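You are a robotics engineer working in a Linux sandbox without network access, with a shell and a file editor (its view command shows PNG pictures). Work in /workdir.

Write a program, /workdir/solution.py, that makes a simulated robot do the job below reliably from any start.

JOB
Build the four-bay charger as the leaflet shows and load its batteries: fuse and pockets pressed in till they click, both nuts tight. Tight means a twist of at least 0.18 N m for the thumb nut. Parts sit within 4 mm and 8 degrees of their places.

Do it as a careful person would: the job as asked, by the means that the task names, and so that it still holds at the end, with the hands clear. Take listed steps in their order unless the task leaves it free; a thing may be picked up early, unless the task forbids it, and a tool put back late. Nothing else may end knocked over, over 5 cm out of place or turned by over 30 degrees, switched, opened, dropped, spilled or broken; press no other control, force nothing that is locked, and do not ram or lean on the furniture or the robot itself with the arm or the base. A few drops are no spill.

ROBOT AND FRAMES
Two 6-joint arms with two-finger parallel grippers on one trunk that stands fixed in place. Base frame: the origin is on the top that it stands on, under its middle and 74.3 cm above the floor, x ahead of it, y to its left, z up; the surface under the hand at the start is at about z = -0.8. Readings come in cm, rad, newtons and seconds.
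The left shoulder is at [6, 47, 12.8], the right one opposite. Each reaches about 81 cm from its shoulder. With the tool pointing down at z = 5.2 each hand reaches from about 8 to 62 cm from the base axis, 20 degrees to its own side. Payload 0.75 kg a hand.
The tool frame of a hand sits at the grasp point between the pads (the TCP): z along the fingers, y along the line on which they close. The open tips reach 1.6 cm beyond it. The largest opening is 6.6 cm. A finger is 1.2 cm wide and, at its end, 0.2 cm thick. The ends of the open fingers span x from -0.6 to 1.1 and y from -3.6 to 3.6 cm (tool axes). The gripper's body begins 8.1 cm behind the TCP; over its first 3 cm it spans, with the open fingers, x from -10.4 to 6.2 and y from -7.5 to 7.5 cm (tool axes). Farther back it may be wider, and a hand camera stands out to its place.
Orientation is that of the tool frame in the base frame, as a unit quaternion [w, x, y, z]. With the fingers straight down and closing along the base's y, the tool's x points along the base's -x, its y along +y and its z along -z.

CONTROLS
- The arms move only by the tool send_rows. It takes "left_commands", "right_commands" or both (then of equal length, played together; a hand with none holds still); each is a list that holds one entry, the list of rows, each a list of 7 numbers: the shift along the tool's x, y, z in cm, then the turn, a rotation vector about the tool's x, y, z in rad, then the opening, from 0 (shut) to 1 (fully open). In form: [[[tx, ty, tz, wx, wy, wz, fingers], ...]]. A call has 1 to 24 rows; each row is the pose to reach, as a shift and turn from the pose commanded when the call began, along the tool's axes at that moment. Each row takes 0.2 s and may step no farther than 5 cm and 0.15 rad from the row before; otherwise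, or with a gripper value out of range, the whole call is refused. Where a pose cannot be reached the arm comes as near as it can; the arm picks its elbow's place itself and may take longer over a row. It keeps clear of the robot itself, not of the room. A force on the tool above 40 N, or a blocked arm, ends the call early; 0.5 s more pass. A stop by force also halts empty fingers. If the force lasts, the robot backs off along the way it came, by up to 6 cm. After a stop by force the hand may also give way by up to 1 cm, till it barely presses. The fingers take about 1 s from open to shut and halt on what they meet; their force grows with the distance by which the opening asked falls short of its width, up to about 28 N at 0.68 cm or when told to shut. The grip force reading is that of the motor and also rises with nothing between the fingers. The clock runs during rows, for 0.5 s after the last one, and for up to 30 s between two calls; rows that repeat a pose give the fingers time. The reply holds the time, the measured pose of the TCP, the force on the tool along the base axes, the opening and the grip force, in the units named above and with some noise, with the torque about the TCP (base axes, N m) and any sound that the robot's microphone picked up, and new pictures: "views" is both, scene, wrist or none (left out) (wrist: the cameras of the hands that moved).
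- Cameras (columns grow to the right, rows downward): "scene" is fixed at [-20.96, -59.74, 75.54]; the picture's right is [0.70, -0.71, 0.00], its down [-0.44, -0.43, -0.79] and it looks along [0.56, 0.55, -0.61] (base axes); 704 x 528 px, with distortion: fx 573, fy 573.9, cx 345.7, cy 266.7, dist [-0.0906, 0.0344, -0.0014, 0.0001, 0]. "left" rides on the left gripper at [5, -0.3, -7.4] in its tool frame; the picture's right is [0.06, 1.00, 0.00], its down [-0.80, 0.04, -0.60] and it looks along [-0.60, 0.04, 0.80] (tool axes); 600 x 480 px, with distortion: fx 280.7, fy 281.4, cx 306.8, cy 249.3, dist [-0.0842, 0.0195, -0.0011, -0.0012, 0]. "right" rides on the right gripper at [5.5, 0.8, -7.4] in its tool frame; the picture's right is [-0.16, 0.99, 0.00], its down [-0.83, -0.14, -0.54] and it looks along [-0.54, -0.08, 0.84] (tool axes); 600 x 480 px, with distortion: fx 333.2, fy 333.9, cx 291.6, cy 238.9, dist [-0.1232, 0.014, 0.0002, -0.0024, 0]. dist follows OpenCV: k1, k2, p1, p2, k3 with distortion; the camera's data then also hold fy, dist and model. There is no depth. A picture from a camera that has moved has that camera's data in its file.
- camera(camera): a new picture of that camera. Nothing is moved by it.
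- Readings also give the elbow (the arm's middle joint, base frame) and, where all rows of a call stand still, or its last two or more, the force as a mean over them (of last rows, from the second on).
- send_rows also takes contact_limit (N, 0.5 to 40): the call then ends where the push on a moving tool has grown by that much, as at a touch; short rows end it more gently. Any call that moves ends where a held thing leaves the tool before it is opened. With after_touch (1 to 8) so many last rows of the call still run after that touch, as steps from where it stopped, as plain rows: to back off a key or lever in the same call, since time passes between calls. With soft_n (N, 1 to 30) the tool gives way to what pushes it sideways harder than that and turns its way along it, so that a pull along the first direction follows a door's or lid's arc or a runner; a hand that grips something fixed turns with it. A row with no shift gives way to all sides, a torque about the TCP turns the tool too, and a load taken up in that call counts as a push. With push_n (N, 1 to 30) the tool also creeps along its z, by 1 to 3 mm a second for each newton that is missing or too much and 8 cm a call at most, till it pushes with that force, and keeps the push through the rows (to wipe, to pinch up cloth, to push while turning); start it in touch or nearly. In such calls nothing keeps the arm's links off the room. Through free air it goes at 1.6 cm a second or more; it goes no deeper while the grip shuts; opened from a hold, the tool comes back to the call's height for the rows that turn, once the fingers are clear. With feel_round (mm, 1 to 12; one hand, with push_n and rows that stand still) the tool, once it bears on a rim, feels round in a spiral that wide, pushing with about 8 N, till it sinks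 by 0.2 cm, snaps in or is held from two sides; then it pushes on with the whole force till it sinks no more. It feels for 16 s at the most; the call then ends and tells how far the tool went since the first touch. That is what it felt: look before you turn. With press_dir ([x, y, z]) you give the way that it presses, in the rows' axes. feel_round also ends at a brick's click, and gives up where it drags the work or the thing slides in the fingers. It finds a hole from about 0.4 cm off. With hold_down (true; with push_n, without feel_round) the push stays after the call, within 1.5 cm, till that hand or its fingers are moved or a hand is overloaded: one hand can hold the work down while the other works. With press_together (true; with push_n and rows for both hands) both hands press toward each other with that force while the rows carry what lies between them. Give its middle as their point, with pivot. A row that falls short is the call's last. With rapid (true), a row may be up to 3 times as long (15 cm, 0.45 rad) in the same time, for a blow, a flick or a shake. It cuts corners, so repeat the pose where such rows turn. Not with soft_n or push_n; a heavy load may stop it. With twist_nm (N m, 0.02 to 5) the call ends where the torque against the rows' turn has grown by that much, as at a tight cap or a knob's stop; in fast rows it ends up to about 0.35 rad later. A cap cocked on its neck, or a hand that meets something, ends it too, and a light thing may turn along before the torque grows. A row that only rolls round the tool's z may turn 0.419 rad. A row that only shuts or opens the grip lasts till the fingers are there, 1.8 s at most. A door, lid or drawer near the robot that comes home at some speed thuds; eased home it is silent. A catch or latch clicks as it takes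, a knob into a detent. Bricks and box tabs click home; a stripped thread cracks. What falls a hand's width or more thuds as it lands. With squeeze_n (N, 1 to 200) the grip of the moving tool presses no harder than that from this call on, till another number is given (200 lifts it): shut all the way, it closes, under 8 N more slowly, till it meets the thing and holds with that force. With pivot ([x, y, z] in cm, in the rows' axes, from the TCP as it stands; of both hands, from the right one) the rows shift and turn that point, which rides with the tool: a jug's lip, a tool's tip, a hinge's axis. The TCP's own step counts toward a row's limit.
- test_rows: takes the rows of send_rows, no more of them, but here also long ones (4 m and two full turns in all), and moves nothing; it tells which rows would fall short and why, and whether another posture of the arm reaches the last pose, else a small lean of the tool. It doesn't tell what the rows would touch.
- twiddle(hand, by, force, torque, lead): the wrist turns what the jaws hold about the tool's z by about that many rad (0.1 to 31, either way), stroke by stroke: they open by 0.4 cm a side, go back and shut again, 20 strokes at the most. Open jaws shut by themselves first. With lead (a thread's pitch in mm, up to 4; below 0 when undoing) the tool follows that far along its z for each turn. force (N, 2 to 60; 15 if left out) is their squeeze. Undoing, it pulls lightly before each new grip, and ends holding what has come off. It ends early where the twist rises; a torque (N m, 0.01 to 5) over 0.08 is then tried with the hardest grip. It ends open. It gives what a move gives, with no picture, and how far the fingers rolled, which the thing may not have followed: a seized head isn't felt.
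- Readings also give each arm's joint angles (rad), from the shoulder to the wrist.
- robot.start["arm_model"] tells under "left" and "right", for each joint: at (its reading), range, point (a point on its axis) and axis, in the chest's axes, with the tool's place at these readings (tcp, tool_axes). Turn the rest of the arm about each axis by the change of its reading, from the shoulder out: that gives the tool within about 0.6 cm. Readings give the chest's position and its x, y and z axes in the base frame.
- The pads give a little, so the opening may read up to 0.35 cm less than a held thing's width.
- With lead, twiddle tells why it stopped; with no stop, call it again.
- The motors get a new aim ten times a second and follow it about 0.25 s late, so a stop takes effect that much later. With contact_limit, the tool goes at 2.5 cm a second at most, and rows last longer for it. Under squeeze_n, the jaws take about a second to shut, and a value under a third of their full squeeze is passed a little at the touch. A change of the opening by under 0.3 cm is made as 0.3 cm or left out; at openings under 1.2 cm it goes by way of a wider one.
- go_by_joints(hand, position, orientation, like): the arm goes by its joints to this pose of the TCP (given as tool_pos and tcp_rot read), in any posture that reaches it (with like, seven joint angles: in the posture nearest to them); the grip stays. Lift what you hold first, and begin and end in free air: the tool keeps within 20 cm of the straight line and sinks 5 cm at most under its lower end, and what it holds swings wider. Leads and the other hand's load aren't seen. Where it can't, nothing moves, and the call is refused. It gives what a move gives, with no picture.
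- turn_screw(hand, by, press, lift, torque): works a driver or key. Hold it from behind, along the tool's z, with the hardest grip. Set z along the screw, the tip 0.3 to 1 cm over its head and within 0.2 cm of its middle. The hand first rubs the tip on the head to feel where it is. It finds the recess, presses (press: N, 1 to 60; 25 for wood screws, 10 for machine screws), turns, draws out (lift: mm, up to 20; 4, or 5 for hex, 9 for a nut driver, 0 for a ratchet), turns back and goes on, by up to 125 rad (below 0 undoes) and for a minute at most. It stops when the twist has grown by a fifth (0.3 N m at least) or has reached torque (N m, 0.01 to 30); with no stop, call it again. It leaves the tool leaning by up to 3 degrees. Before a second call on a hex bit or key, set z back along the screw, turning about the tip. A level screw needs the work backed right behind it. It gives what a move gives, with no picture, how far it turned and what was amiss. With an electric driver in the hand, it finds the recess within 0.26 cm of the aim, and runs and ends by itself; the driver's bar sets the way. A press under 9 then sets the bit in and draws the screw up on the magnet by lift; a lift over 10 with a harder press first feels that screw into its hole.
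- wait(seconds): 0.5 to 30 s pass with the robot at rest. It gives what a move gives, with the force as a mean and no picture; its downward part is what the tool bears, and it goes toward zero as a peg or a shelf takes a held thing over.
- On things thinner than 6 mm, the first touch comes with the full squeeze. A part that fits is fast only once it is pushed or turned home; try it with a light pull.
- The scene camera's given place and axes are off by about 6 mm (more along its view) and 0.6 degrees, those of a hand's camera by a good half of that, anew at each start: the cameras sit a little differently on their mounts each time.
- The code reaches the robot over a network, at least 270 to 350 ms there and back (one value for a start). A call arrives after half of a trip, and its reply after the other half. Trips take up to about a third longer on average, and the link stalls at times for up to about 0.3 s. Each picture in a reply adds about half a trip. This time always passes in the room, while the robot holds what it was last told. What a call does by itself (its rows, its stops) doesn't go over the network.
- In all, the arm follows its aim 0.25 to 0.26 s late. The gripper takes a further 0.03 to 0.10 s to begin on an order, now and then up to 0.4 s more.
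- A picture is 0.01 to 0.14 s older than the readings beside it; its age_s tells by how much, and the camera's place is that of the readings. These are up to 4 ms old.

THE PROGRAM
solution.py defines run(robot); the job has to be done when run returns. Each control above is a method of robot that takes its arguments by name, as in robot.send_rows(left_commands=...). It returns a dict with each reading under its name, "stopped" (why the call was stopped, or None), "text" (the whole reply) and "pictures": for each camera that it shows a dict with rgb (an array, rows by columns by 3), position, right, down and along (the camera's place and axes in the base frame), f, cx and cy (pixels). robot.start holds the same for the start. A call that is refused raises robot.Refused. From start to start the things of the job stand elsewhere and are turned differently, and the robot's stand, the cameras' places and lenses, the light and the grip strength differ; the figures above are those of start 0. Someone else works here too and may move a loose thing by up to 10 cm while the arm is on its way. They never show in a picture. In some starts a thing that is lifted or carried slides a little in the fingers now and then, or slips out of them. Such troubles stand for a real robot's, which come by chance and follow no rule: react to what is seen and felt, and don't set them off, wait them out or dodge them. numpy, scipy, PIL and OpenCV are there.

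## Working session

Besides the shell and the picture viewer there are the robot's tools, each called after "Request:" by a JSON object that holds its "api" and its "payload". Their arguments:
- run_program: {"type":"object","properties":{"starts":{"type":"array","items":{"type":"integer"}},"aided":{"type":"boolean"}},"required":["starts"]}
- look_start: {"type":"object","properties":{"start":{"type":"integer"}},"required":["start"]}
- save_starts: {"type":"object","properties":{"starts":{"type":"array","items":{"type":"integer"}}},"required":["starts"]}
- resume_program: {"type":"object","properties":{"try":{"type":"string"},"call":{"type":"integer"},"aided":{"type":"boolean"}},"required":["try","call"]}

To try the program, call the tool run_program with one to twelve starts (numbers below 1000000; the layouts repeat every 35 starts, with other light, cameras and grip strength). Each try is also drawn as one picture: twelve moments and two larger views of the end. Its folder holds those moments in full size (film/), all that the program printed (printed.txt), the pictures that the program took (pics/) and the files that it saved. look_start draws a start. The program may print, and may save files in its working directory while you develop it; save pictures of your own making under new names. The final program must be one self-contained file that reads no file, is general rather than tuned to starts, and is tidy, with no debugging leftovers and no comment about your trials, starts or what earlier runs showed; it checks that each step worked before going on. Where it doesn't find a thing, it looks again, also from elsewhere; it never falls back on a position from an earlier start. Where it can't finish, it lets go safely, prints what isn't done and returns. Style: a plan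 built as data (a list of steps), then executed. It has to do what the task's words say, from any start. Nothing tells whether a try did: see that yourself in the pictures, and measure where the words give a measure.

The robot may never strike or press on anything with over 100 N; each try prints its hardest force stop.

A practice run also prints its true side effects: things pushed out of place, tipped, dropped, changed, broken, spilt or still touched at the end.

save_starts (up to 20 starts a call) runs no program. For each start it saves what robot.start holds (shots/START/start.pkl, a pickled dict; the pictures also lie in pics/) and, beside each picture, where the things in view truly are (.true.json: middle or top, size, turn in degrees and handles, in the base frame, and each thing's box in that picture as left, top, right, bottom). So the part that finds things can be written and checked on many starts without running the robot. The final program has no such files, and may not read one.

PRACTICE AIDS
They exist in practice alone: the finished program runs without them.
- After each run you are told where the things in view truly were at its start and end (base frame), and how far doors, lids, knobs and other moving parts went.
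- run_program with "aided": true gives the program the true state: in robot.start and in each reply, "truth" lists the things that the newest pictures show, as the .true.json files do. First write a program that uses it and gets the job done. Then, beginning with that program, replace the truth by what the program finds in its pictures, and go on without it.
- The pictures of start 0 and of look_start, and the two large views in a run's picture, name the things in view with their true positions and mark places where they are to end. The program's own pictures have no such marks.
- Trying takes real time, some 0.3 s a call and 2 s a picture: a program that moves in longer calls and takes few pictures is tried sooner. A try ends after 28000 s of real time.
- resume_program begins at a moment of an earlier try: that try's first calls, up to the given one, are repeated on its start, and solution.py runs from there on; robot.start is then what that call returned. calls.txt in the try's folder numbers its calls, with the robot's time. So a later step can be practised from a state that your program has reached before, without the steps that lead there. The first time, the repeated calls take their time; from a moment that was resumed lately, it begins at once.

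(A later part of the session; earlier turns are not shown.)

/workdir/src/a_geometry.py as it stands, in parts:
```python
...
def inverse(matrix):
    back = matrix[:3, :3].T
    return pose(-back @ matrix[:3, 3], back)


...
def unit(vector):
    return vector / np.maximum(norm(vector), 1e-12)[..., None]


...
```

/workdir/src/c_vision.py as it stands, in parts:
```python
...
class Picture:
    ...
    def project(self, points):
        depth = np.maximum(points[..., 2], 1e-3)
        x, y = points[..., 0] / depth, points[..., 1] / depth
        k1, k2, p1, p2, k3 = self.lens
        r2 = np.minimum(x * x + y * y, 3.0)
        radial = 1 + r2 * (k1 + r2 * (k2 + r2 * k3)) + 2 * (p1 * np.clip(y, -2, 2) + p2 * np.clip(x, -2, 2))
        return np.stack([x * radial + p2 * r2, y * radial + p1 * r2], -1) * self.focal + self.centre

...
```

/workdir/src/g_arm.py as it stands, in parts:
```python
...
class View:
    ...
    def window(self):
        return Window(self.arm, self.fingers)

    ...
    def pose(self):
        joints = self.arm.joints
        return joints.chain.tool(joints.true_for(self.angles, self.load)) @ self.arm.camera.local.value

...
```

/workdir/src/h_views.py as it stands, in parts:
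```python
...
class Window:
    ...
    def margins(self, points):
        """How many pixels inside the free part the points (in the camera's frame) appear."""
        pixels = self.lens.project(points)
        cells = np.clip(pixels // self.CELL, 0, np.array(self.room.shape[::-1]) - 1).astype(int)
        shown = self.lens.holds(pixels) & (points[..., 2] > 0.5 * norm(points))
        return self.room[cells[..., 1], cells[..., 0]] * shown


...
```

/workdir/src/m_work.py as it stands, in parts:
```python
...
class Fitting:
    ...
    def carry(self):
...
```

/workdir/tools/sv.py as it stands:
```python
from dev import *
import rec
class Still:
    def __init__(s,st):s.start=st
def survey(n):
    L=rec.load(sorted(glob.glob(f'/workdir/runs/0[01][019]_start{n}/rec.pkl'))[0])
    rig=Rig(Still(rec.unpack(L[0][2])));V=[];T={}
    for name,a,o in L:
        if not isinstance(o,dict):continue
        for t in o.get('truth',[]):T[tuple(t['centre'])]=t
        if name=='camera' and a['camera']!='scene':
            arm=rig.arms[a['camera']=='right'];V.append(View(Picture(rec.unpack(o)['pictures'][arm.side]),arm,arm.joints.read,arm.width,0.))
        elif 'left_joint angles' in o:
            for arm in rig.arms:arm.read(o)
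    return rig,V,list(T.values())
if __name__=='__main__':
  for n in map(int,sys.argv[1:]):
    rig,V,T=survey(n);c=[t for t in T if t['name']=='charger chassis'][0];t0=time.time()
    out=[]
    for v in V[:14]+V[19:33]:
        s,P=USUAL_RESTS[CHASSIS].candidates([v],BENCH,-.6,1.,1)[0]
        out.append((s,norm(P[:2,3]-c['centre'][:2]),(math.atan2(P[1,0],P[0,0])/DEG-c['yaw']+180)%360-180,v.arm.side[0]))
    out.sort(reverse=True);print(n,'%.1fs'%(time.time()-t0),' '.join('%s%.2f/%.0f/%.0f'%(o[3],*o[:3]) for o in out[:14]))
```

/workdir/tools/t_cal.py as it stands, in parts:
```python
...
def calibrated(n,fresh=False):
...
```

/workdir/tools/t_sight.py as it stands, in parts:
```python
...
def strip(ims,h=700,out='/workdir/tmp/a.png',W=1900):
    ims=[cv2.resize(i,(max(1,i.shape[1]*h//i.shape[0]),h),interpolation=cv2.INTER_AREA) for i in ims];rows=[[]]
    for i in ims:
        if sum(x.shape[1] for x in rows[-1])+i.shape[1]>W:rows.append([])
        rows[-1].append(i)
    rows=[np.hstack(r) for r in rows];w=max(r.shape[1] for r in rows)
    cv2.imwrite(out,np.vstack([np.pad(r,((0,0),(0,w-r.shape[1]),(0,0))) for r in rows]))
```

```bash
cd /workdir && cat src/k_grips.py src/l_survey.py tools/tr.py tools/lg.sh tools/t_lab.py
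```

```text
# --------------------------------------------------------------------------
# Choosing grips, and places to set a thing down for a new grip
# --------------------------------------------------------------------------

PINCH = np.array([0.28, 0.0, 1.35])    # the point between the fingertips, in the tool's frame
BACK_OFF = 5.0                         # cm along the fingers from where a thing is looked at to its grip
STEEPEST = 72 * DEG                    # how far the fingers may lean from the vertical

# Where the fingertips may pinch: point, closing axis, width, and how unwelcome that grip is.
PINCH_SITES = {
    CARD: [((0, 0, 2.8), X, 0.8, 0), ((0, 0, 3.3), X, 0.8, 0.4), ((0, 0, 0.6), Y, 4.6, 3)],
    SUPPLY: [((x, 0, 2.1), Y, 4.0, abs(x) / 2) for x in (-1.5, 0, 1.5)] + [((0, 0, 1.7), Z, 3.4, 1)],
    FAN: [((0, 0, 2.8), Y, 4.0, 0), ((0, 0, 3.1), X, 1.2, 0.5), ((0, 0, 2.0), Z, 4.0, 1)],
    CAPACITOR: [((0, 0, 2.5), rot(Z * k * math.pi / 6) @ X, 2.0, 0) for k in range(6)],
    FUSE: [((0, y, 2.4), X, 0.84, abs(y)) for y in (-0.6, 0, 0.6)]
    + [((x, y, 1.69), Z, 3.38, 0) for x in (-0.3, 0.3) for y in (-0.5, 0.5)]
    + [((x, 0, 2.4), Y, 2.9, 0) for x in (-0.3, 0.3)],
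    COVER: [((0, 0, 6.2), Y, 1.23, 0)],
    NUT: [((0, 0, 0.8), rot(Z * k * math.pi / 6) @ X, 2.33, 0) for k in range(6)],
    POCKET: [((x, 0, 2.2), Y, 2.27, abs(x) / 2) for x in (-1.6, -0.8, 0, 0.8, 1.6)]
    + [((x, 0, 1.715), Z, 3.43, abs(x) / 8) for x in (-2.0, -1.0, 0, 1.0, 2.0)],
    PACK: [((0, 0, 5.7), Y, 1.46, 0), ((0, 0, 5.0), X, 5.9, 4)],
}


@dataclass
class Move:
    """One carry: the arm, the tool's pose in the thing's frame, the width held, and where the thing goes."""
    arm: Arm
    grip: np.ndarray
    width: float
    target: np.ndarray
    cost: float
    final: bool


class Grips:
    """All the grips on a kind of thing."""

    def __init__(self, kind, size, arm):
        own, found = Clutter([boxes_at(np.eye(4), kind.middles * size, kind.halves * size)]), []
        for point, axis, width, cost in PINCH_SITES[kind]:
            start = X if abs(axis[2]) > 0.9 else -Z
            for closing, pitch in itertools.product((axis, -axis), np.arange(0, 360, 7.5) * DEG):
                along = rot(axis * pitch) @ start
                grip = pose(np.array(point) * size, np.stack([np.cross(closing, along), closing, along], 1))
                found.append((grip @ pose(-PINCH * (kind is not NUT, 1, 1)), width * size, cost))
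        clear = [own.gaps(placed_balls(grip, arm.hand_balls(width + 0.8))).min() > 0.1 for grip, width, _ in found]
        self.poses, self.widths, self.costs = (np.array(column)[clear] for column in zip(*found))

    def add(self, grip, width):
        self.poses = np.concatenate([self.poses, [grip]])
        self.widths, self.costs = np.append(self.widths, width), np.append(self.costs, np.inf)


def stances(kind):
    """The poses, for size 1, in which a thing stands on a floor, each with the slope at which it would tip."""
    found = []
    for turn in FACES_DOWN[:1] if kind is COVER else FACES_DOWN:
        corners = (kind.model.corners - kind.model.middle) @ rot(turn).T
        height = -corners[:, 2].min()
        sole = corners[corners[:, 2] < 0.05 - height, :2]
        found.append((pose(height * Z, rot(turn)) @ pose(-kind.model.middle),
                      min(sole.max(0).min(), -sole.min(0).max()) / height))
    return found


class Planner:
    """Finds the next carry that brings a thing toward its seat."""

    HOPELESS = 20

    def __init__(self, world, thing, shunned=()):
        self.world, self.thing, self.arms = world, thing, world.rig.arms
        self.grips = Grips(thing.kind, world.belief.size, self.arms[0])
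        self.clutter = world.clutter(but=thing)
        holders = np.array([arm.held is thing for arm in self.arms])
        if holders.any():
            self.grips.add(inverse(thing.frame.local.value), self.arms[holders.argmax()].width)
            self.taking = np.where(holders[:, None] & np.isinf(self.grips.costs), 0.0, np.inf)
        else:
            self.taking = self.costs(thing.pose[None], 3.0)[:, 0] + self.grips.costs
        for move in shunned:
            self.taking[self.arms.index(move.arm)] += 1.5 * (np.abs(self.grips.poses - move.grip).max((1, 2)) < 0.3)

    def costs(self, places, lift, wanted=None, steepest=STEEPEST):
        """How awkward each grip is for each arm (arm x place x grip); infinite where it cannot be done."""
        tools = places[:, None] @ self.grips.poses
        tilts = np.arccos(np.clip(-tools[..., 2, 2], -1, 1))
        costs = np.full((2, *tilts.shape), np.inf)
        for number, arm in enumerate(self.arms):
            place, grip = np.nonzero((tilts < steepest) & (True if wanted is None else np.isfinite(wanted[number])))
            at = tools[place, grip]
            angles = arm.chain.solve(np.array([at, at @ pose(-BACK_OFF * Z), shifted(at, lift * Z)]))
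            room = arm.chain.room(angles - arm.joints.offset.value).min(0)
            swing = np.abs(angles - angles[0]).max((0, 2))
            for width in np.unique(self.grips.widths):
                some = np.flatnonzero((room > 0.08) & (swing < 0.6) & (np.abs(angles[0, :, 3]) < 2.0)
                                      & (self.grips.widths[grip] == width))
                hand = arm.hand_balls(min(width + 0.9, FULL_OPENING))
                balls = np.concatenate([placed_balls(at[some], hand), arm.limb_balls(angles[0, some])], 1)
                spare = ((self.clutter.gaps(balls) + 0.05) / (0.12 + 0.25 * balls[..., 3])).min(1)
                some, spare = some[spare > 1], spare[spare > 1]
                clear = (arm.gaps(angles[1:, some], self.clutter, width + 0.9, loaded=False) > 0.3).all(0)
                some, spare = some[clear], spare[clear]
                cramping = self.cramping(placed_balls(at[some], hand))
                costs[number, place[some], grip[some]] = (
                    (tilts[place[some], grip[some]] / (45 * DEG)) ** 2 + 1.5 / np.minimum(spare, 2.4)
                    + 0.1 / np.minimum(room[some], 0.4) + swing[some] + 0.2 * angles[0, some, 3] ** 2
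                    + (norm(at[some, :3, 3] - arm.chain.shoulder) / 70) ** 4
                    + (cramping if wanted is None else np.where(cramping > 0, np.inf, 0)))
        return costs

    def move(self, totals, places, final=False):
        """The cheapest carry with a grip that the robot will take."""
        while True:
            arm, place, grip = np.unravel_index(np.argmin(totals), totals.shape)
            move = Move(self.arms[arm], self.grips.poses[grip], self.grips.widths[grip], places[place],
                        totals[arm, place, grip], final)
            tool = self.thing.pose @ move.grip
            cramped = self.cramping(placed_balls(tool, move.arm.hand_balls(FULL_OPENING))) > 0
            if np.isinf(move.cost) or move.arm.held or not cramped or move.arm.may_reach(tool):
                return move
            totals[arm, :, grip] = self.taking[arm, grip] = np.inf

    def cramping(self, balls):
        """By how much the balls are nearer than 4 cm to the robot's feet."""
        return Clutter.FAR - Clutter([self.world.feet]).gaps(balls + (0, 0, 0, 4 - Clutter.FAR)).min(-1)

    def stopovers(self, count):
        """Random poses in which the thing stands on a free part of the bench, and how unwelcome they are."""
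        kind, size, random = self.thing.kind, self.world.belief.size, self.world.rig.random
        steady = [(pose(where[:3, 3] * size, where[:3, :3]), slope) for where, slope in stances(kind) if slope > 0.16]
        chosen = random.integers(len(steady), size=8 * count)
        floors = np.tile(pose(self.world.floor * Z), (len(chosen), 1, 1))
        floors[:, :2, 3] = random.uniform((8, -36), (52, 50), (len(chosen), 2))
        floors[:, :3, :3] = spins(2, random.uniform(0, 2 * math.pi, len(chosen)))
        places, slopes = floors @ np.array([steady[k][0] for k in chosen]), np.array([steady[k][1] for k in chosen])
        beside = Clutter([self.clutter.boxes], terrain=self.clutter.terrain)
        free = beside.gaps(placed_balls(places, dots(kind.shell * size))).min(1) > 2.5
        return places[free][:count], 0.3 / slopes[free][:count]

    def detour(self, onward):
        """The best carry to a stopover; one from which no grip leads on is worth more the nearer it is to the middle."""
        places, wobbles = self.stopovers(900)
        setting = self.taking[:, None] + self.costs(places, 3.0, self.taking) + wobbles[:, None]
        remaining = self.HOPELESS + norm(places[:, :2, 3] - (25, 0)) / 5
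        useful = np.isfinite(setting).any((0, 2))
        leading_on = (onward[:, None] + self.costs(places[useful], 3.0, onward)).min((0, 2))
        remaining[useful] = np.minimum(remaining[useful], leading_on)
        return self.move(setting + remaining[:, None], places)

    def plan(self, seat, lift, steepest):
        """The first carry of the best way to the seat; failing that, a carry to a more open place."""
        seats = seat @ np.array(self.thing.kind.twins)
        seating = 1.5 * self.costs(seats, lift, steepest=steepest)
        best = self.move(self.taking[:, None] + seating, seats, final=True)
        for enough in (9, 14, 16, self.HOPELESS, self.HOPELESS):
            if best.cost > enough and np.isfinite(seating).any() and np.isfinite(self.taking).any():
                best = min(best, self.detour(seating.min(1) + self.grips.costs), key=lambda move: move.cost)
        if not np.isfinite(best.cost):
            raise Trouble(f"no grip brings the {self.thing.kind.name} to its seat")
        return best


# --------------------------------------------------------------------------
# Looking round the bench
# --------------------------------------------------------------------------

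class Lookout:
    """Moves the hand cameras about to find things."""

    def __init__(self, world):
        self.world, self.rig = world, world.rig

    def park(self, arm):
        home = np.array([-0.1 * np.sign(arm.chain.shoulder[1]), -0.5, 1.8, 0, 1.5, 0])
        if stride(arm.joints.true, home) > 6:
            arm.travel(home, self.world.clutter(arm, arm.held))

    def go(self, arm, angles):
        self.park(self.rig.other(arm))
        arm.travel(angles, self.world.clutter(arm, arm.held))

    def tour(self, arm, points, distances, count):
        """Views of the points from several sides."""
        self.park(self.rig.other(arm))
        window = Window(arm, arm.fingers_seen(FULL_OPENING))
        return self.visit(arm, covering_views(arm, window, points, distances, self.world.clutter(arm), count))

    def visit(self, arm, stops):
        arm.opening, views = FULL_OPENING, []
        for angles in stops:
            try:
                arm.travel(angles, self.world.clutter(arm))
                views.append(arm.look())
            except Trouble as trouble:
                print(f"One view is left out: {trouble}.")
        return views

    def look_across(self, arm, thing, count, reserved=()):
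        """Low views of a thing's broad side, from outside the balls that are reserved for the other arm."""
        window, model = Window(arm, arm.fingers_seen(FULL_OPENING)), thing.kind.model
        points = thing.body.points(self.rig.random.choice(thing.kind.shell, 16))
        across = thing.pose[:3, np.argmin((model.high - model.low)[:2])] * (not thing.kind.round)
        return self.visit(arm, side_views(arm, window, points, across, self.world.clutter(arm, None, reserved),
                                          self.world.clutter(arm, thing), count))

    def sweep(self, count):
        """Views of the whole bench."""
        views = []
        for arm in self.rig.free_arms:
            side = np.sign(arm.chain.shoulder[1])
            points = [(x, y * side, 2.0) for x in range(-2, 66, 4) for y in range(-6, 62, 4) if x > 15 or y < 37]
            views += self.tour(arm, np.array(points), (25, 40), count)
        return views

    def nearest_arm(self, spot):
        return min(self.rig.free_arms, key=lambda arm: norm(arm.chain.shoulder - spot) + 0.3 * norm(arm.tool.pose[:3, 3] - spot))

    def look_about(self, spot):
        """Views of the bench round a spot, and the corners of that area."""
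        corners = np.clip(spot[:2] + [[-16], [16]], *BENCH)
        points = [(x, y, 2.0) for x, y in itertools.product(*np.linspace(corners[0] + 4, corners[1] - 4, 7).T)]
        return self.tour(self.nearest_arm(spot), np.array(points), (22, 32), 7), corners

    def study(self, thing, guesses):
        arm, points = self.nearest_arm(thing.body.middle), thing.body.points(thing.kind.shell)
        views = self.tour(arm, points, np.array([13, 20]) + thing.body.radius, 2)
        self.world.study(thing, views + self.look_across(arm, thing, 3), guesses)

    def find_work(self):
        self.world.follow_work(*self.look_about(self.world.chassis.body.middle))

    def find(self, kind, hint=None):
        """Looks for a missing thing: about the hint, if there is one, then all over the bench."""
        missing = self.world.missing(kind)
        for spot in [None] if hint is None else [hint, None]:
            views, corners = (self.sweep(12), BENCH) if spot is None else self.look_about(spot)
            self.world.search([USUAL_RESTS[kind], *other_rests(kind)], views, corners)
            if any(thing.found for thing in missing):
                return

    def survey(self):
        """Calibrates the arms on the chassis, finds the parts and maps what else stands about."""
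        world, belief = self.world, self.rig.belief
        views = self.sweep(14)
        world.spot_chassis(views)
        for arm in self.rig.arms[::-1]:
            views += self.tour(arm, world.chassis.body.points(CHASSIS.middles), (22, 40), 5)
        unknown = belief.covariance.copy()
        world.calibrate(views)
        belief.covariance = 0.3 * unknown
        world.calibrate(views)
        for kinds in ([COVER, CARD_RACK, PACK_RACK], [PACK, CARD], [HOLDER, SUPPLY, FAN, CAPACITOR, FUSE, POCKET, NUT]):
            world.search([USUAL_RESTS[kind] for kind in kinds], views, BENCH)
        world.map_terrain(views)


"""dev only: logging hooks and a driver with checkpoints"""
from x import *
import dev,traceback
IMS=[];ROB=[None];LOG=open('log.txt','w')
def log(*a):print('%4d'%ROB[0].n,*a,file=LOG,flush=True)
dev.print=lambda *a:(log('!!',*a),print(ROB[0].n,*a))
def hook(cls,name,after=None,before=None):
    g=getattr(cls,name)
    def w(s,*a,**k):
        b=before(s,*a,**k) if before else None
        r=g(s,*a,**k)
        if after:after(s,r,b,*a,**k)
        return r
    setattr(cls,name,w)
LAST=[None];_fit=dev.fit
def fit2(*a,**k):LAST[:]=[_fit(*a,**k),a];return LAST[0]
MODELS={id(v.model):k for k,v in vars(dev).items() if isinstance(v,Kind)};MODELS.update({id(m):k for k,m in FINGERS.items()});SIG=open('sights.pkl','wb')
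pb=lambda b:(MODELS[id(b.model)],b.pose,b.size)
dev.fit=fit2
NAMES={'chassis':'charger chassis','cover':'charger cover','card':'circuit card','fan':'cooling fan','nut':'thumb nut','pack':'training pack','pocket':'battery pocket'}
def truth(t):
    T=[x for x in ROB[0].last.get('truth',[]) if x['name']==NAMES.get(t.kind.name,t.kind.name)]
    if not T:return ''
    m=t.body.middle;x=min(T,key=lambda x:norm(m-x['centre']));return '' if norm(m-x['centre'])>6 else 'T%s t%d'%((10*(m-x['centre'])).round().astype(int),x.get('tilt',0))
def a_sight(s,r,b,view,t,*a):
    if not s.terrain:return
    F=LAST[0];log('   sight',view.arm.side[0],t.kind.name,'ok' if r else 'FAIL','%.2f n%d s%.1f'%(F.match,F.points,F.strain),f(between(b,t.frame.local.value)),truth(t))
    A=LAST[1];pickle.dump((ROB[0].n,ROB[0].k,pb(A[1]),A[2],[pb(x) for x in A[3]]),SIG);SIG.flush()
    cv2.imwrite('o_%04d_%s.jpg'%(ROB[0].n,t.kind.name[:4]),overlay(view.picture,[F.body],view.fingers,1,False))
hook(World,'sight',a_sight,lambda s,v,t,*a:t.frame.local.value)
def part(s):return '%s F%s w%.2f'%(f(between(s.target,s.thing.pose)),s.arm.force.round().astype(int),s.arm.width)
tl=lambda P:round(angle(P[:3,2],-Z)/DEG)
hook(Fitting,'choose',lambda s,r,b:log('CARRY',s.step.kind.name,s.arm.side,'final' if s.move.final else 'via %s'%s.move.target[:2,3].round(),'from',s.thing.pose[:2,3].round(),'tilt',tl(s.thing.pose@s.move.grip),tl(s.target@s.move.grip),'w%.2f cost %.1f'%(s.move.width,s.move.cost)))
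hook(Fitting,'grasp',lambda s,r,b:log('  grasp',f(between(s.thing.pose@s.move.grip,s.arm.tool.pose)),'w%.2f'%s.arm.width))
for n in('insert','lower','press','screw','check'):hook(Fitting,n,lambda s,r,b,n=n:log('  '+n,part(s)))
hook(Fitting,'release',None,lambda s,*a:log('  release',part(s)))
CUR=[None]
hook(World,'search',lambda s,r,b,*a:s.terrain and log('  search',[(x.kind.name,round(x.score,2),x.pose[:3,3].round(),x.pose[2,:3].round()) for x in sorted(r,key=lambda x:-x.score)[:3]]))
hook(World,'study',lambda s,r,b,t,*a:log('  study',t.found,part(CUR[0]),truth(t)))
def cur():return part(CUR[0]) if CUR[0] and CUR[0].arm and CUR[0].arm.held else ''
hook(Arm,'dip',lambda s,r,b,p,d:log('   dip %.2f'%d,cur()))
hook(Arm,'settle',lambda s,r,b,g,p,t:log('   settle',ROB[0].n-b,'%.3f'%s.astray(g,p)),lambda s,*a:ROB[0].n)
hook(Arm,'push',lambda s,r,b,*a,**k:log('   push',a,k,cur()))
def a_call(s,r,b,c,**k):
    e=extra(r) if c not in('camera','test_rows') else ''
    if e:log('   >>',c,e)
hook(Rig,'call',a_call)
def begin(robot,ck=None):
    R=ROB[0]=Rec(robot)
    if ck:
        L,k=restore(glob.glob('/workdir/runs/'+ck+'_*.pkl')[0],R)
    else:
        L,k=Lookout(World(Rig(R))),0;L.survey();save((L,0),R,'0');log('size %.3f missing'%L.rig.belief.size,[t.kind.name for t in L.world.things if not t.found])
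    return R,L,k
def drive(robot,ck=None,until=99):
    t0=time.process_time();R,L,k=begin(robot,ck)
    for i in range(k,min(len(PLAN),until)):
        log('STEP',i);CUR[0]=Fitting(L,PLAN[i])
        try:CUR[0].run()
        except Trouble as e:print('GAVE UP at step',i,e);break
        except Exception:traceback.print_exc(-3,sys.stdout);break
        save((L,i+1),R,str(i+1))
    else:print('DONE')
    tidy_up(L,CUR[0])
    print('cpu %.0f'%(time.process_time()-t0))
def tn():return [(t['name'][-5:],t['foot_top_z'][0],t['yaw']) for t in ROB[0].camera(camera=CUR[0].arm.side).get('truth',[]) if t['name'] in('thumb nut','charger chassis') and t['centre'][2]>3] if NUTLOG else ''
NUTLOG=0
hook(Fitting,'tighten',lambda s,r,b,*a:log('  tighten %.2f'%r,b,tn()),lambda s,*a:tn())
hook(Arm,'roll',lambda s,r,b,t,**k:k and log('   roll %.1f'%t,'tw %.2f'%s.twist,s.force.round(),s.width,f(between(CUR[0].seat@CUR[0].move.grip,s.tool.pose)),tn()))
#!/bin/bash
# lg.sh RUN from [to]: compact log
awk -v a=${2:-0} -v b=${3:-99999} '$1>=a && $1<=b' /workdir/runs/$1/log.txt | sed -E 's/ +/ /g; s/\[ /[/g; s/ \]/]/g; s/([0-9])\.([] ])/\1\2/g' | grep -Ev '^ ?[0-9]+ (release|insert|lower|press) ' | cut -c1-${W:-170}
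from t_det import *
import dev
for n in map(int,sys.argv[1:]):
    W,V,T=calibrated(n);B=W.belief;s=''
    for kinds in ([COVER,CARD_RACK,PACK_RACK],[PACK]):W.search([USUAL_RESTS[k] for k in kinds],V,BENCH)
    for t in W.present(PACK):
        x,d=nearest(T,PACK,t.pose,B.size);w=witnesses(t.body,V,W.bodies(t),16)
        s+=' | %s %.2f'%('%4d'%((math.atan2(t.pose[1,0],t.pose[0,0])/DEG-x['yaw']+90)%360-90) if d<1.5 else '   ?',likeness(PACK,t.pose,B.size,w)-likeness(PACK,half_turned(PACK,t.pose,B.size),B.size,w))
    print(n,s,[int(x['yaw']) for x in T if 'pack' in x['name']][:4],flush=True)
```

```bash
cd /workdir && cat tools/t_det.py tools/x.py tools/z.py tools/ck.py tools/rec.py tools/mont.py; ls start0/pics runs | head -80; du -sh runs; df -h . | tail -1
```

```text
from t_cal import *
NAMES={'cover':'charger cover','card':'circuit card','power supply':'power supply','fan':'cooling fan','capacitor':'capacitor','fuse':'fuse','nut':'thumb nut','pack':'training pack','pocket':'battery pocket','fuse holder':'fuse holder'}
def nearest(T,kind,P,size):
    m=carry(P,kind.model.middle*size);c=[t for t in T if t['name']==NAMES.get(kind.name)]
    if not c:return None,99
    t=min(c,key=lambda t:norm(m[:2]-t['centre'][:2]));return t,norm(m[:2]-t['centre'][:2])
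def detect(W,V):
    F=[]
    for kinds in ([COVER,CARD_RACK,PACK_RACK],[PACK,CARD],[HOLDER,SUPPLY,FAN,CAPACITOR,FUSE,POCKET,NUT]):F+=W.search([USUAL_RESTS[k] for k in kinds],V,BENCH)
    return F
if __name__=='__main__':
  for n in map(int,sys.argv[1:]):
    W,V,T=calibrated(n);B=W.belief;t0=time.time();F=detect(W,V)
    s=''
    for kind in W.KIT:
        if kind is CHASSIS:continue
        G=sorted([f for f in F if f.kind is kind],key=lambda f:-f.score);s+=' |'+kind.name[:6]+('!!' if W.missing(kind) else '')
        ch=[f for f in G if any(t.found and np.allclose(t.pose,f.pose) for t in W.things)];rest=[f for f in G if f not in ch and all(norm(f.pose[:2,3]-c.pose[:2,3])>1.5 for c in ch)]
        for f in ch:s+=' %d%s'%(100*f.score,'' if nearest(T,kind,f.pose,B.size)[1]<1.5 or kind in(POCKET,HOLDER,CARD_RACK,PACK_RACK) else '?(%d,%d)'%tuple(f.pose[:2,3]))
        if rest:s+=' [%d]'%(100*rest[0].score)
    print(n,'%.0fs'%(time.time()-t0),s)
"""dev only: experiment helpers"""
from ck import *
class Ex:
    def __init__(s,robot,path):
        s.robot=Rec(robot);s.L=restore('/workdir/runs/'+path,s.robot);s.W=s.L.world;s.rig=s.L.rig;s.B=s.rig.belief;s.ims=[]
    def see(s,a,*ts,keep=True):
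        v=a.look();o='  see'
        for t in ts:
            r0=t.frame.local.value;r=s.W.sight(v,t,.4)
            o+=' %s %s %s'%(t.kind.name,r and (round(r.match,2),r.points,round(r.strain,1)),f(between(r0,t.frame.local.value)))
        print(o)
        if keep:s.ims.append(overlay(v.picture,[t.body.seen_from(a.camera.pose) for t in ts],v.fingers,1,False))
    def gl(s,a,T,pace=1.,quiet=False,**k):
        o=a.glide(T,pace,**k)
        if not quiet:print('  glide',f(between(T,a.tool.pose)),a.force,o['stopped'] or '',extra(o))
    def pick(s,t,m,up=3):
        a=m.arm;a.opening=min(m.width+2,6.6);s.L.go(a,a.angles_for(t.pose@m.grip@pose(-5*Z)));s.see(a,t)
        s.gl(a,t.pose@m.grip@pose(-2.5*Z),quiet=1);s.gl(a,t.pose@m.grip,.5)
        o=a.set_opening(0);print('shut',a.width,round(m.width,2),extra(o))
        t.frame.attach(a.tool);a.held=t;t.frame.loosen(spread(.15,3),a.tool.pose@pose(PINCH))
        s.gl(a,shifted(a.tool.pose,up*Z),.5,quiet=1);s.see(a,t)
    def done(s):mont(s.ims,'/workdir/tmp/a.png',4,.7)
def f(d):return np.r_[d[:3]*10,d[3:]/DEG].round(1)
def extra(o):return ' / '.join(l for l in o['text'].split('\n') if not l.startswith(('left_','right_','chest','time','left joints','right joints')))
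"""zoom: python z.py RUN call[:NAME] ..."""
from t_sight import *
ims=[];want=[a.split(':') for a in sys.argv[2:]]
for n,name,pic,g,C,o in sights('/workdir/runs/'+sys.argv[1]):
    if any(int(w[0])==n and (len(w)<2 or w[1]==name) for w in want):
        F=fit(pic,g,C,o,rivals=4);G=fit(pic,F.body,C,o,rivals=4);ims+=pair(pic,F.body,o,600)
        print(n,name,'%.2f s%.1f'%(F.match,F.strain),between(g.pose,F.body.pose)*[10,10,10,57,57,57],'col %.2f'%Surface(pic,F.body,o).match(),'| %.2f'%G.match,between(F.body.pose,G.body.pose)*[10,10,10,57,57,57])
strip(ims,int(os.environ.get('H',450)))
"""dev only: checkpoints of the program's state"""
from dev import *
import dev,io
from rec import Rec
def _consts():
    G=vars(dev);D={k:v for k,v in G.items() if isinstance(v,Kind)}
    D.update({'step%d'%i:s for i,s in enumerate(G.get('PLAN',[]))});return D
def save(obj,robot,tag):
    ids={id(v):k for k,v in _consts().items()};ids[id(robot)]='robot'
    class P(pickle.Pickler):
        def persistent_id(s,o):return ids.get(id(o))
    with open(f'ck_{tag}_{robot.n}.pkl','wb') as f:P(f).dump(obj)
def restore(path,robot):
    D=dict(_consts(),robot=robot)
    class U(pickle.Unpickler):
        def persistent_load(s,k):return D[k]
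    if robot is not None:robot.n=int(path.split('_')[-1][:-4])
    return U(open(path,'rb')).load()
"""dev only: wraps the robot, records every call"""
import pickle,cv2,numpy as np,time
def pack(o):
    o=dict(o);P={}
    for k,p in o.get('pictures',{}).items():
        p=dict(p);p['rgb']=cv2.imencode('.png',np.ascontiguousarray(p['rgb']),[cv2.IMWRITE_PNG_COMPRESSION,1])[1];P[k]=p
    o['pictures']=P;return o
def unpack(o):
    o=dict(o);o['pictures']={k:dict(p,rgb=cv2.imdecode(p['rgb'],1)) for k,p in o.get('pictures',{}).items()};return o
class Rec:
    def __init__(s,r):
        s.r=r;s.start=r.start;s.Refused=r.Refused;s.f=open('rec.pkl','wb');s.n=0;s.k=-1;s.last=r.start;s.put('start',{},r.start)
    def put(s,n,a,o): s.k+=1;pickle.dump((n,a,pack(o) if isinstance(o,dict) else o),s.f);s.f.flush()
    def __getattr__(s,n):
        def f(**a):
            try:o=getattr(s.r,n)(**a)
            except s.Refused as e: s.put(n,a,str(e));raise
            s.n+=1;s.last=o;s.put(n,a,o);return o
        return f
def load(path):
    f=open(path,'rb');L=[]
    try:
        while 1:L.append(pickle.load(f))
    except (EOFError,pickle.UnpicklingError):return L
class Replay:
    class Refused(Exception):pass
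    def __init__(s,path):s.L=load(path);s.start=unpack(s.L[0][2]);s.i=0
    def __getattr__(s,n):
        def f(**a):
            s.i+=1;m,_,o=s.L[s.i];assert m==n,(s.i,m,n)
            if isinstance(o,str):raise s.Refused(o)
            return unpack(o)
        return f
import sys,cv2,numpy as np
def mont(files,out,cols=2,scale=1.0):
    ims=[cv2.imread(f) if isinstance(f,str) else f for f in files]
    ims=[cv2.resize(i,None,fx=scale,fy=scale,interpolation=cv2.INTER_CUBIC if scale>1 else cv2.INTER_AREA) for i in ims]
    h=max(i.shape[0] for i in ims);w=max(i.shape[1] for i in ims)
    rows=(len(ims)+cols-1)//cols
    M=np.zeros((rows*h,cols*w,3),np.uint8)
    for k,i in enumerate(ims):
        M[k//cols*h:k//cols*h+i.shape[0],k%cols*w:k%cols*w+i.shape[1]]=i
        if isinstance(files[k],str): cv2.putText(M,'/'.join(files[k].split('/')[-3:]).replace('/pics',''),(k%cols*w+3,k//cols*h+12),0,0.4,(0,255,255),1)
    cv2.imwrite(out,M)
if __name__=='__main__':
    mont(sys.argv[4:],sys.argv[1],int(sys.argv[2]),float(sys.argv[3]))
runs:
002_start1
004_start7
005_start10
005_start2
005_start4
005_start5
006_start11
006_start3
006_start5
006_start9
007_start2
007_start4
007_start7
008_start2
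008_start4
009_start0
009_start1
009_start2
009_start3
010_start10
010_start11
010_start4
010_start5
010_start6
010_start7
010_start8
010_start9
011_start12
011_start13
011_start16
011_start18
012_start16
013_start16
014_start16
015_start16
016_start1
016_start10
016_start16
016_start3
017_start1
017_start10
017_start16
017_start3
018_start10
019_start10
020_start10
021_start10
022_start10
023_start10
024_start10
025_start10
026_start10
027_start10
028_start10
029_start10
030_start10
031_start10
032_start10
033_start10

start0/pics:
000_left.json
000_left.png
000_right.json
000_right.png
000_scene.json
000_scene.png
2.3G	runs
/dev/vda        252G  4.3G   77G   6% /
```

View /workdir/start0/pics/000_scene.png

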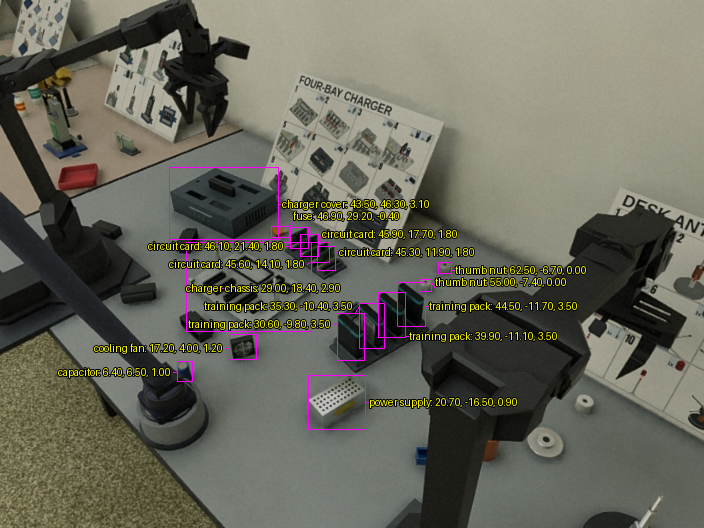

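```bash
cd /workdir && cat tools/t_cal.py tools/dev.py tools/t_sight.py && ls tmp | head -50
```

```text
from sv import *
def calibrated(n,fresh=False):
    rig,V,T=survey(n);W=World(rig);B=rig.belief;f=f'/workdir/tmp/B{n}.pkl'
    if os.path.exists(f) and not fresh:
        vals,C=pickle.load(open(f,'rb'));k=B.unknowns[len(vals)-1].index.stop;B.covariance[:k,:k]=C[:k,:k]
        for u,v in zip(B.unknowns,vals):u.value=v
        W.chassis.found=True;return W,V,T
    t0=time.time();W.spot_chassis(V[:14]+V[19:33]);t1=time.time();C0=B.covariance.copy()
    U=W.calibrate(V);n1=len(U);B.covariance=C0*.3;U=W.calibrate(V)
    c=[t for t in T if t['name']=='charger chassis'][0]
    print(n,'%.0f+%.0fs'%(t1-t0,time.time()-t1),n1,[sum(v.arm is a for v in U) for a in rig.arms],'size %.3f %.3f'%(B.size,sum(c['size'][:2])/36),W.chassis.pose[:3,3]-[*c['centre'][:2],c['foot_top_z'][0]],*[np.r_[a.joints.offset.value/DEG,between(a.mount,a.camera.local.value)[:3]].round(1) for a in rig.arms])
    pickle.dump(([u.value for u in B.unknowns[:11]],B.covariance),open(f,'wb'));return W,V,T
if __name__=='__main__':
    for n in map(int,sys.argv[1:]):calibrated(n,True)
import glob,os,sys,pickle,time,json
sys.path.insert(0,'/workdir/tools')
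for _f in sorted(glob.glob('/workdir/src/*.py')):
    exec(compile(open(_f).read(),_f,'exec'),globals())
from mont import mont
np.set_printoptions(linewidth=200,suppress=True,precision=2)
def overlay(pic,bodies,others=(),zoom=2,crop=True,size=None):
    O=[Outline(pic,b,[x for x in bodies if x is not b]+list(others),1500) for b in bodies]
    P=np.concatenate([o.pixel for o in O]+[np.zeros((0,2))])
    lo,hi=np.zeros(2,int),pic.extent
    if crop and len(P):
        lo=np.maximum(P.min(0)-18,0).astype(int);hi=np.minimum(P.max(0)+18,pic.extent).astype(int)
    if size: zoom=min(size/(hi-lo).max(),8)
    im=pic.raw[lo[1]:hi[1],lo[0]:hi[0],::-1]
    im=(255*(im/255.)**0.7).astype(np.uint8)
    im=cv2.resize(im,None,fx=zoom,fy=zoom,interpolation=cv2.INTER_CUBIC)
    for o in O:
        for p,c in zip(o.pixel,o.clear):
            q=((p-lo+.5)*zoom-.5)
            cv2.circle(im,(int(q[0]*16),int(q[1]*16)),10 if zoom>2.5 else 2,(0,0,255) if c else (0,255,0),-1,cv2.LINE_AA,4)
    return im
def bundle(builder,P,free,views,rounds=4,cov=None,prior=0.15,verbose=True):
    """views: list of dict(pic,body,others[,guess,cov]); refines shape parameters P"""
    P0=dict(P)
    for r in range(rounds):
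        M=Model(builder(P))
        D=[]
        for k in free:
            Q=dict(P);Q[k]+=1e-3
            D.append((np.concatenate([s.corners for s in builder(Q)])-M.corners)*1e3)
        D=np.array(D)
        H=np.eye(len(free))/prior**2;g=np.array([P0[k]-P[k] for k in free])/prior**2;ms=[]
        w=[2.5,1.8,1.2,1.0,.8,.8,.8,.8][r]
        for v in views:
            b=v.get('guess',v['body']);b=Body(M,b.pose,b.size);C=v.get('cov',cov)
            f=fit(v['pic'],b,C,v.get('others',()));v['body']=f.body;v['match']=f.match;ms.append(f.match)
            o=Outline(v['pic'],f.body,v.get('others',()),1200)
            if len(o)<8: continue
            off,st=o.peaks(v['pic'],5);sup=st*np.exp(-.5*(off/w)**2);bi=sup.argmax(1);rows=np.arange(len(o))
            W=sup[rows,bi]*o.worth/(0.35+0.1*np.bincount(o.edge)[o.edge]);res=off[rows,bi]
            e=M.edge_ends[o.edge]
            dP=D[:,e[:,0]]*(1-o.share[:,None])+D[:,e[:,1]]*o.share[:,None]
            Jp=np.einsum('knj,nj->nk',dP,o.pull[:,:3])*f.body.size
            J=o.pull;Ci=np.linalg.inv(C+1e-10*np.eye(7));A=np.linalg.inv((J.T*W)@J+Ci);B=(Jp.T*W)@J
            d=np.r_[between(f.body.pose,b.pose),b.size-f.body.size]
            H+=(Jp.T*W)@Jp-B@A@B.T;g+=Jp.T@(W*res)-B@A@(J.T@(W*res)+Ci@d)
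        d=np.linalg.solve(H,g)
        for k,x in zip(free,d):P[k]+=x
        if verbose:print('round',r,'match %.3f'%np.mean(ms),'step %.3f'%np.abs(d).max())
    sd=np.sqrt(np.diag(np.linalg.inv(H)))
    print(', '.join('%s=%.3f(%d)'%(k,P[k],round(s*1000)) for k,s in zip(free,sd)))
    return P
from dev import *
import rec,dev
def sights(d):
    L=rec.load(d+'/rec.pkl');B=lambda b:Body(FINGERS[b[0]] if b[0] in(1,-1) else getattr(dev,b[0]).model,b[1],b[2])
    for n,k,g,C,O in rec.load(d+'/sights.pkl'):
        yield n,g[0],Picture(rec.unpack(L[k][2])['pictures'][L[k][1]['camera']]),B(g),C,[B(o) for o in O]
if __name__=='__main__':
  R=np.random.default_rng(0)
  for d in sys.argv[2:]:
    out=d[-8:]
    for n,name,pic,g,C,O in sights(d):
        if name not in sys.argv[1]:continue
        t0=time.time();F=fit(pic,g,C,O,rivals=4);dt=time.time()-t0;good=0
        for i in range(5):
            G=fit(pic,F.body.changed(square_root(C)@R.normal(size=7)*.7),C,O,rivals=4)
            good+=norm(G.body.points(g.model.corners)-F.body.points(g.model.corners)).max()<.12
        out+=' %d:%.2f/%.1f/%d'%(n,F.match,F.strain,good)
    print(out,'%.2fs'%dt)

def pair(pic,b,o,size=800):
    a=overlay(pic,[b],o,size=size)
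    O=Outline(pic,b,list(o),1500);lo=np.maximum(O.pixel.min(0)-18,0).astype(int);hi=np.minimum(O.pixel.max(0)+18,pic.extent).astype(int)
    im=(255*(pic.raw[lo[1]:hi[1],lo[0]:hi[0],::-1]/255.)**.6).astype(np.uint8)
    return [a,cv2.resize(im,a.shape[1::-1],interpolation=cv2.INTER_CUBIC)]
def strip(ims,h=700,out='/workdir/tmp/a.png',W=1900):
    ims=[cv2.resize(i,(max(1,i.shape[1]*h//i.shape[0]),h),interpolation=cv2.INTER_AREA) for i in ims];rows=[[]]
    for i in ims:
        if sum(x.shape[1] for x in rows[-1])+i.shape[1]>W:rows.append([])
        rows[-1].append(i)
    rows=[np.hstack(r) for r in rows];w=max(r.shape[1] for r in rows)
    cv2.imwrite(out,np.vstack([np.pad(r,((0,0),(0,w-r.shape[1]),(0,0))) for r in rows]))
B0.pkl
B1.pkl
B10.pkl
B11.pkl
B2.pkl
B3.pkl
B4.pkl
B5.pkl
B6.pkl
B7.pkl
B8.pkl
B9.pkl
D0.pkl
D1.pkl
D10.pkl
D11.pkl
D2.pkl
D3.pkl
D4.pkl
D5.pkl
D7.pkl
D8.pkl
D9.pkl
a.png
b.png
c.png
cal.pkl
chP.pkl
chv.pkl
det.txt
kin.pkl
o1
o2
p1.txt
p2.txt
q.py
rec.pkl
```

```bash
cd /workdir/tools && cat > q.py <<'F'
from t_det import *
from t_sight import strip
ims=[]
for n in map(int,sys.argv[1:]):
    W,V,T=calibrated(n);B=W.belief
    P=[x for x in T if 'pack' in x['name']][:4]
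    m=np.mean([x['centre'] for x in P],0);yaw=P[0]['yaw']*DEG;ny=np.array([-math.sin(yaw),math.cos(yaw),0])
    c=[]
    for v in V:
        s=carry(inverse(v.pose),m)
        if v.window.margins(s)>20:c.append((unit(v.pose[:3,3]-m)@ny,v,s))
    c.sort(key=lambda e:e[0]);print(n,[round(e[0],2) for e in c])
    for d,v,s in (c[0],c[1],c[-2],c[-1]):
        p=v.picture.project(s).astype(int);r=int(11*v.picture.focal[0]/s[2])
        im=v.picture.raw[max(p[1]-r,0):p[1]+r,max(p[0]-r,0):p[0]+r,::-1]
        ims.append(cv2.resize(im,(400,400),interpolation=cv2.INTER_CUBIC))
strip(ims,400,W=1600)
F
OMP_NUM_THREADS=1 python q.py 5 10 11
```

```text
5 [np.float64(-0.36), np.float64(-0.3), np.float64(-0.09), np.float64(-0.09), np.float64(-0.07), np.float64(0.29), np.float64(0.31), np.float64(0.39), np.float64(0.66)]
10 [np.float64(-0.65), np.float64(-0.64), np.float64(-0.63), np.float64(-0.58), np.float64(-0.53), np.float64(-0.46), np.float64(-0.4), np.float64(-0.3), np.float64(-0.19), np.float64(-0.17), np.float64(-0.1), np.float64(-0.03), np.float64(-0.03), np.float64(0.33), np.float64(0.61)]
11 [np.float64(-0.44), np.float64(-0.31), np.float64(-0.28), np.float64(-0.05), np.float64(0.15), np.float64(0.23), np.float64(0.62)]
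```

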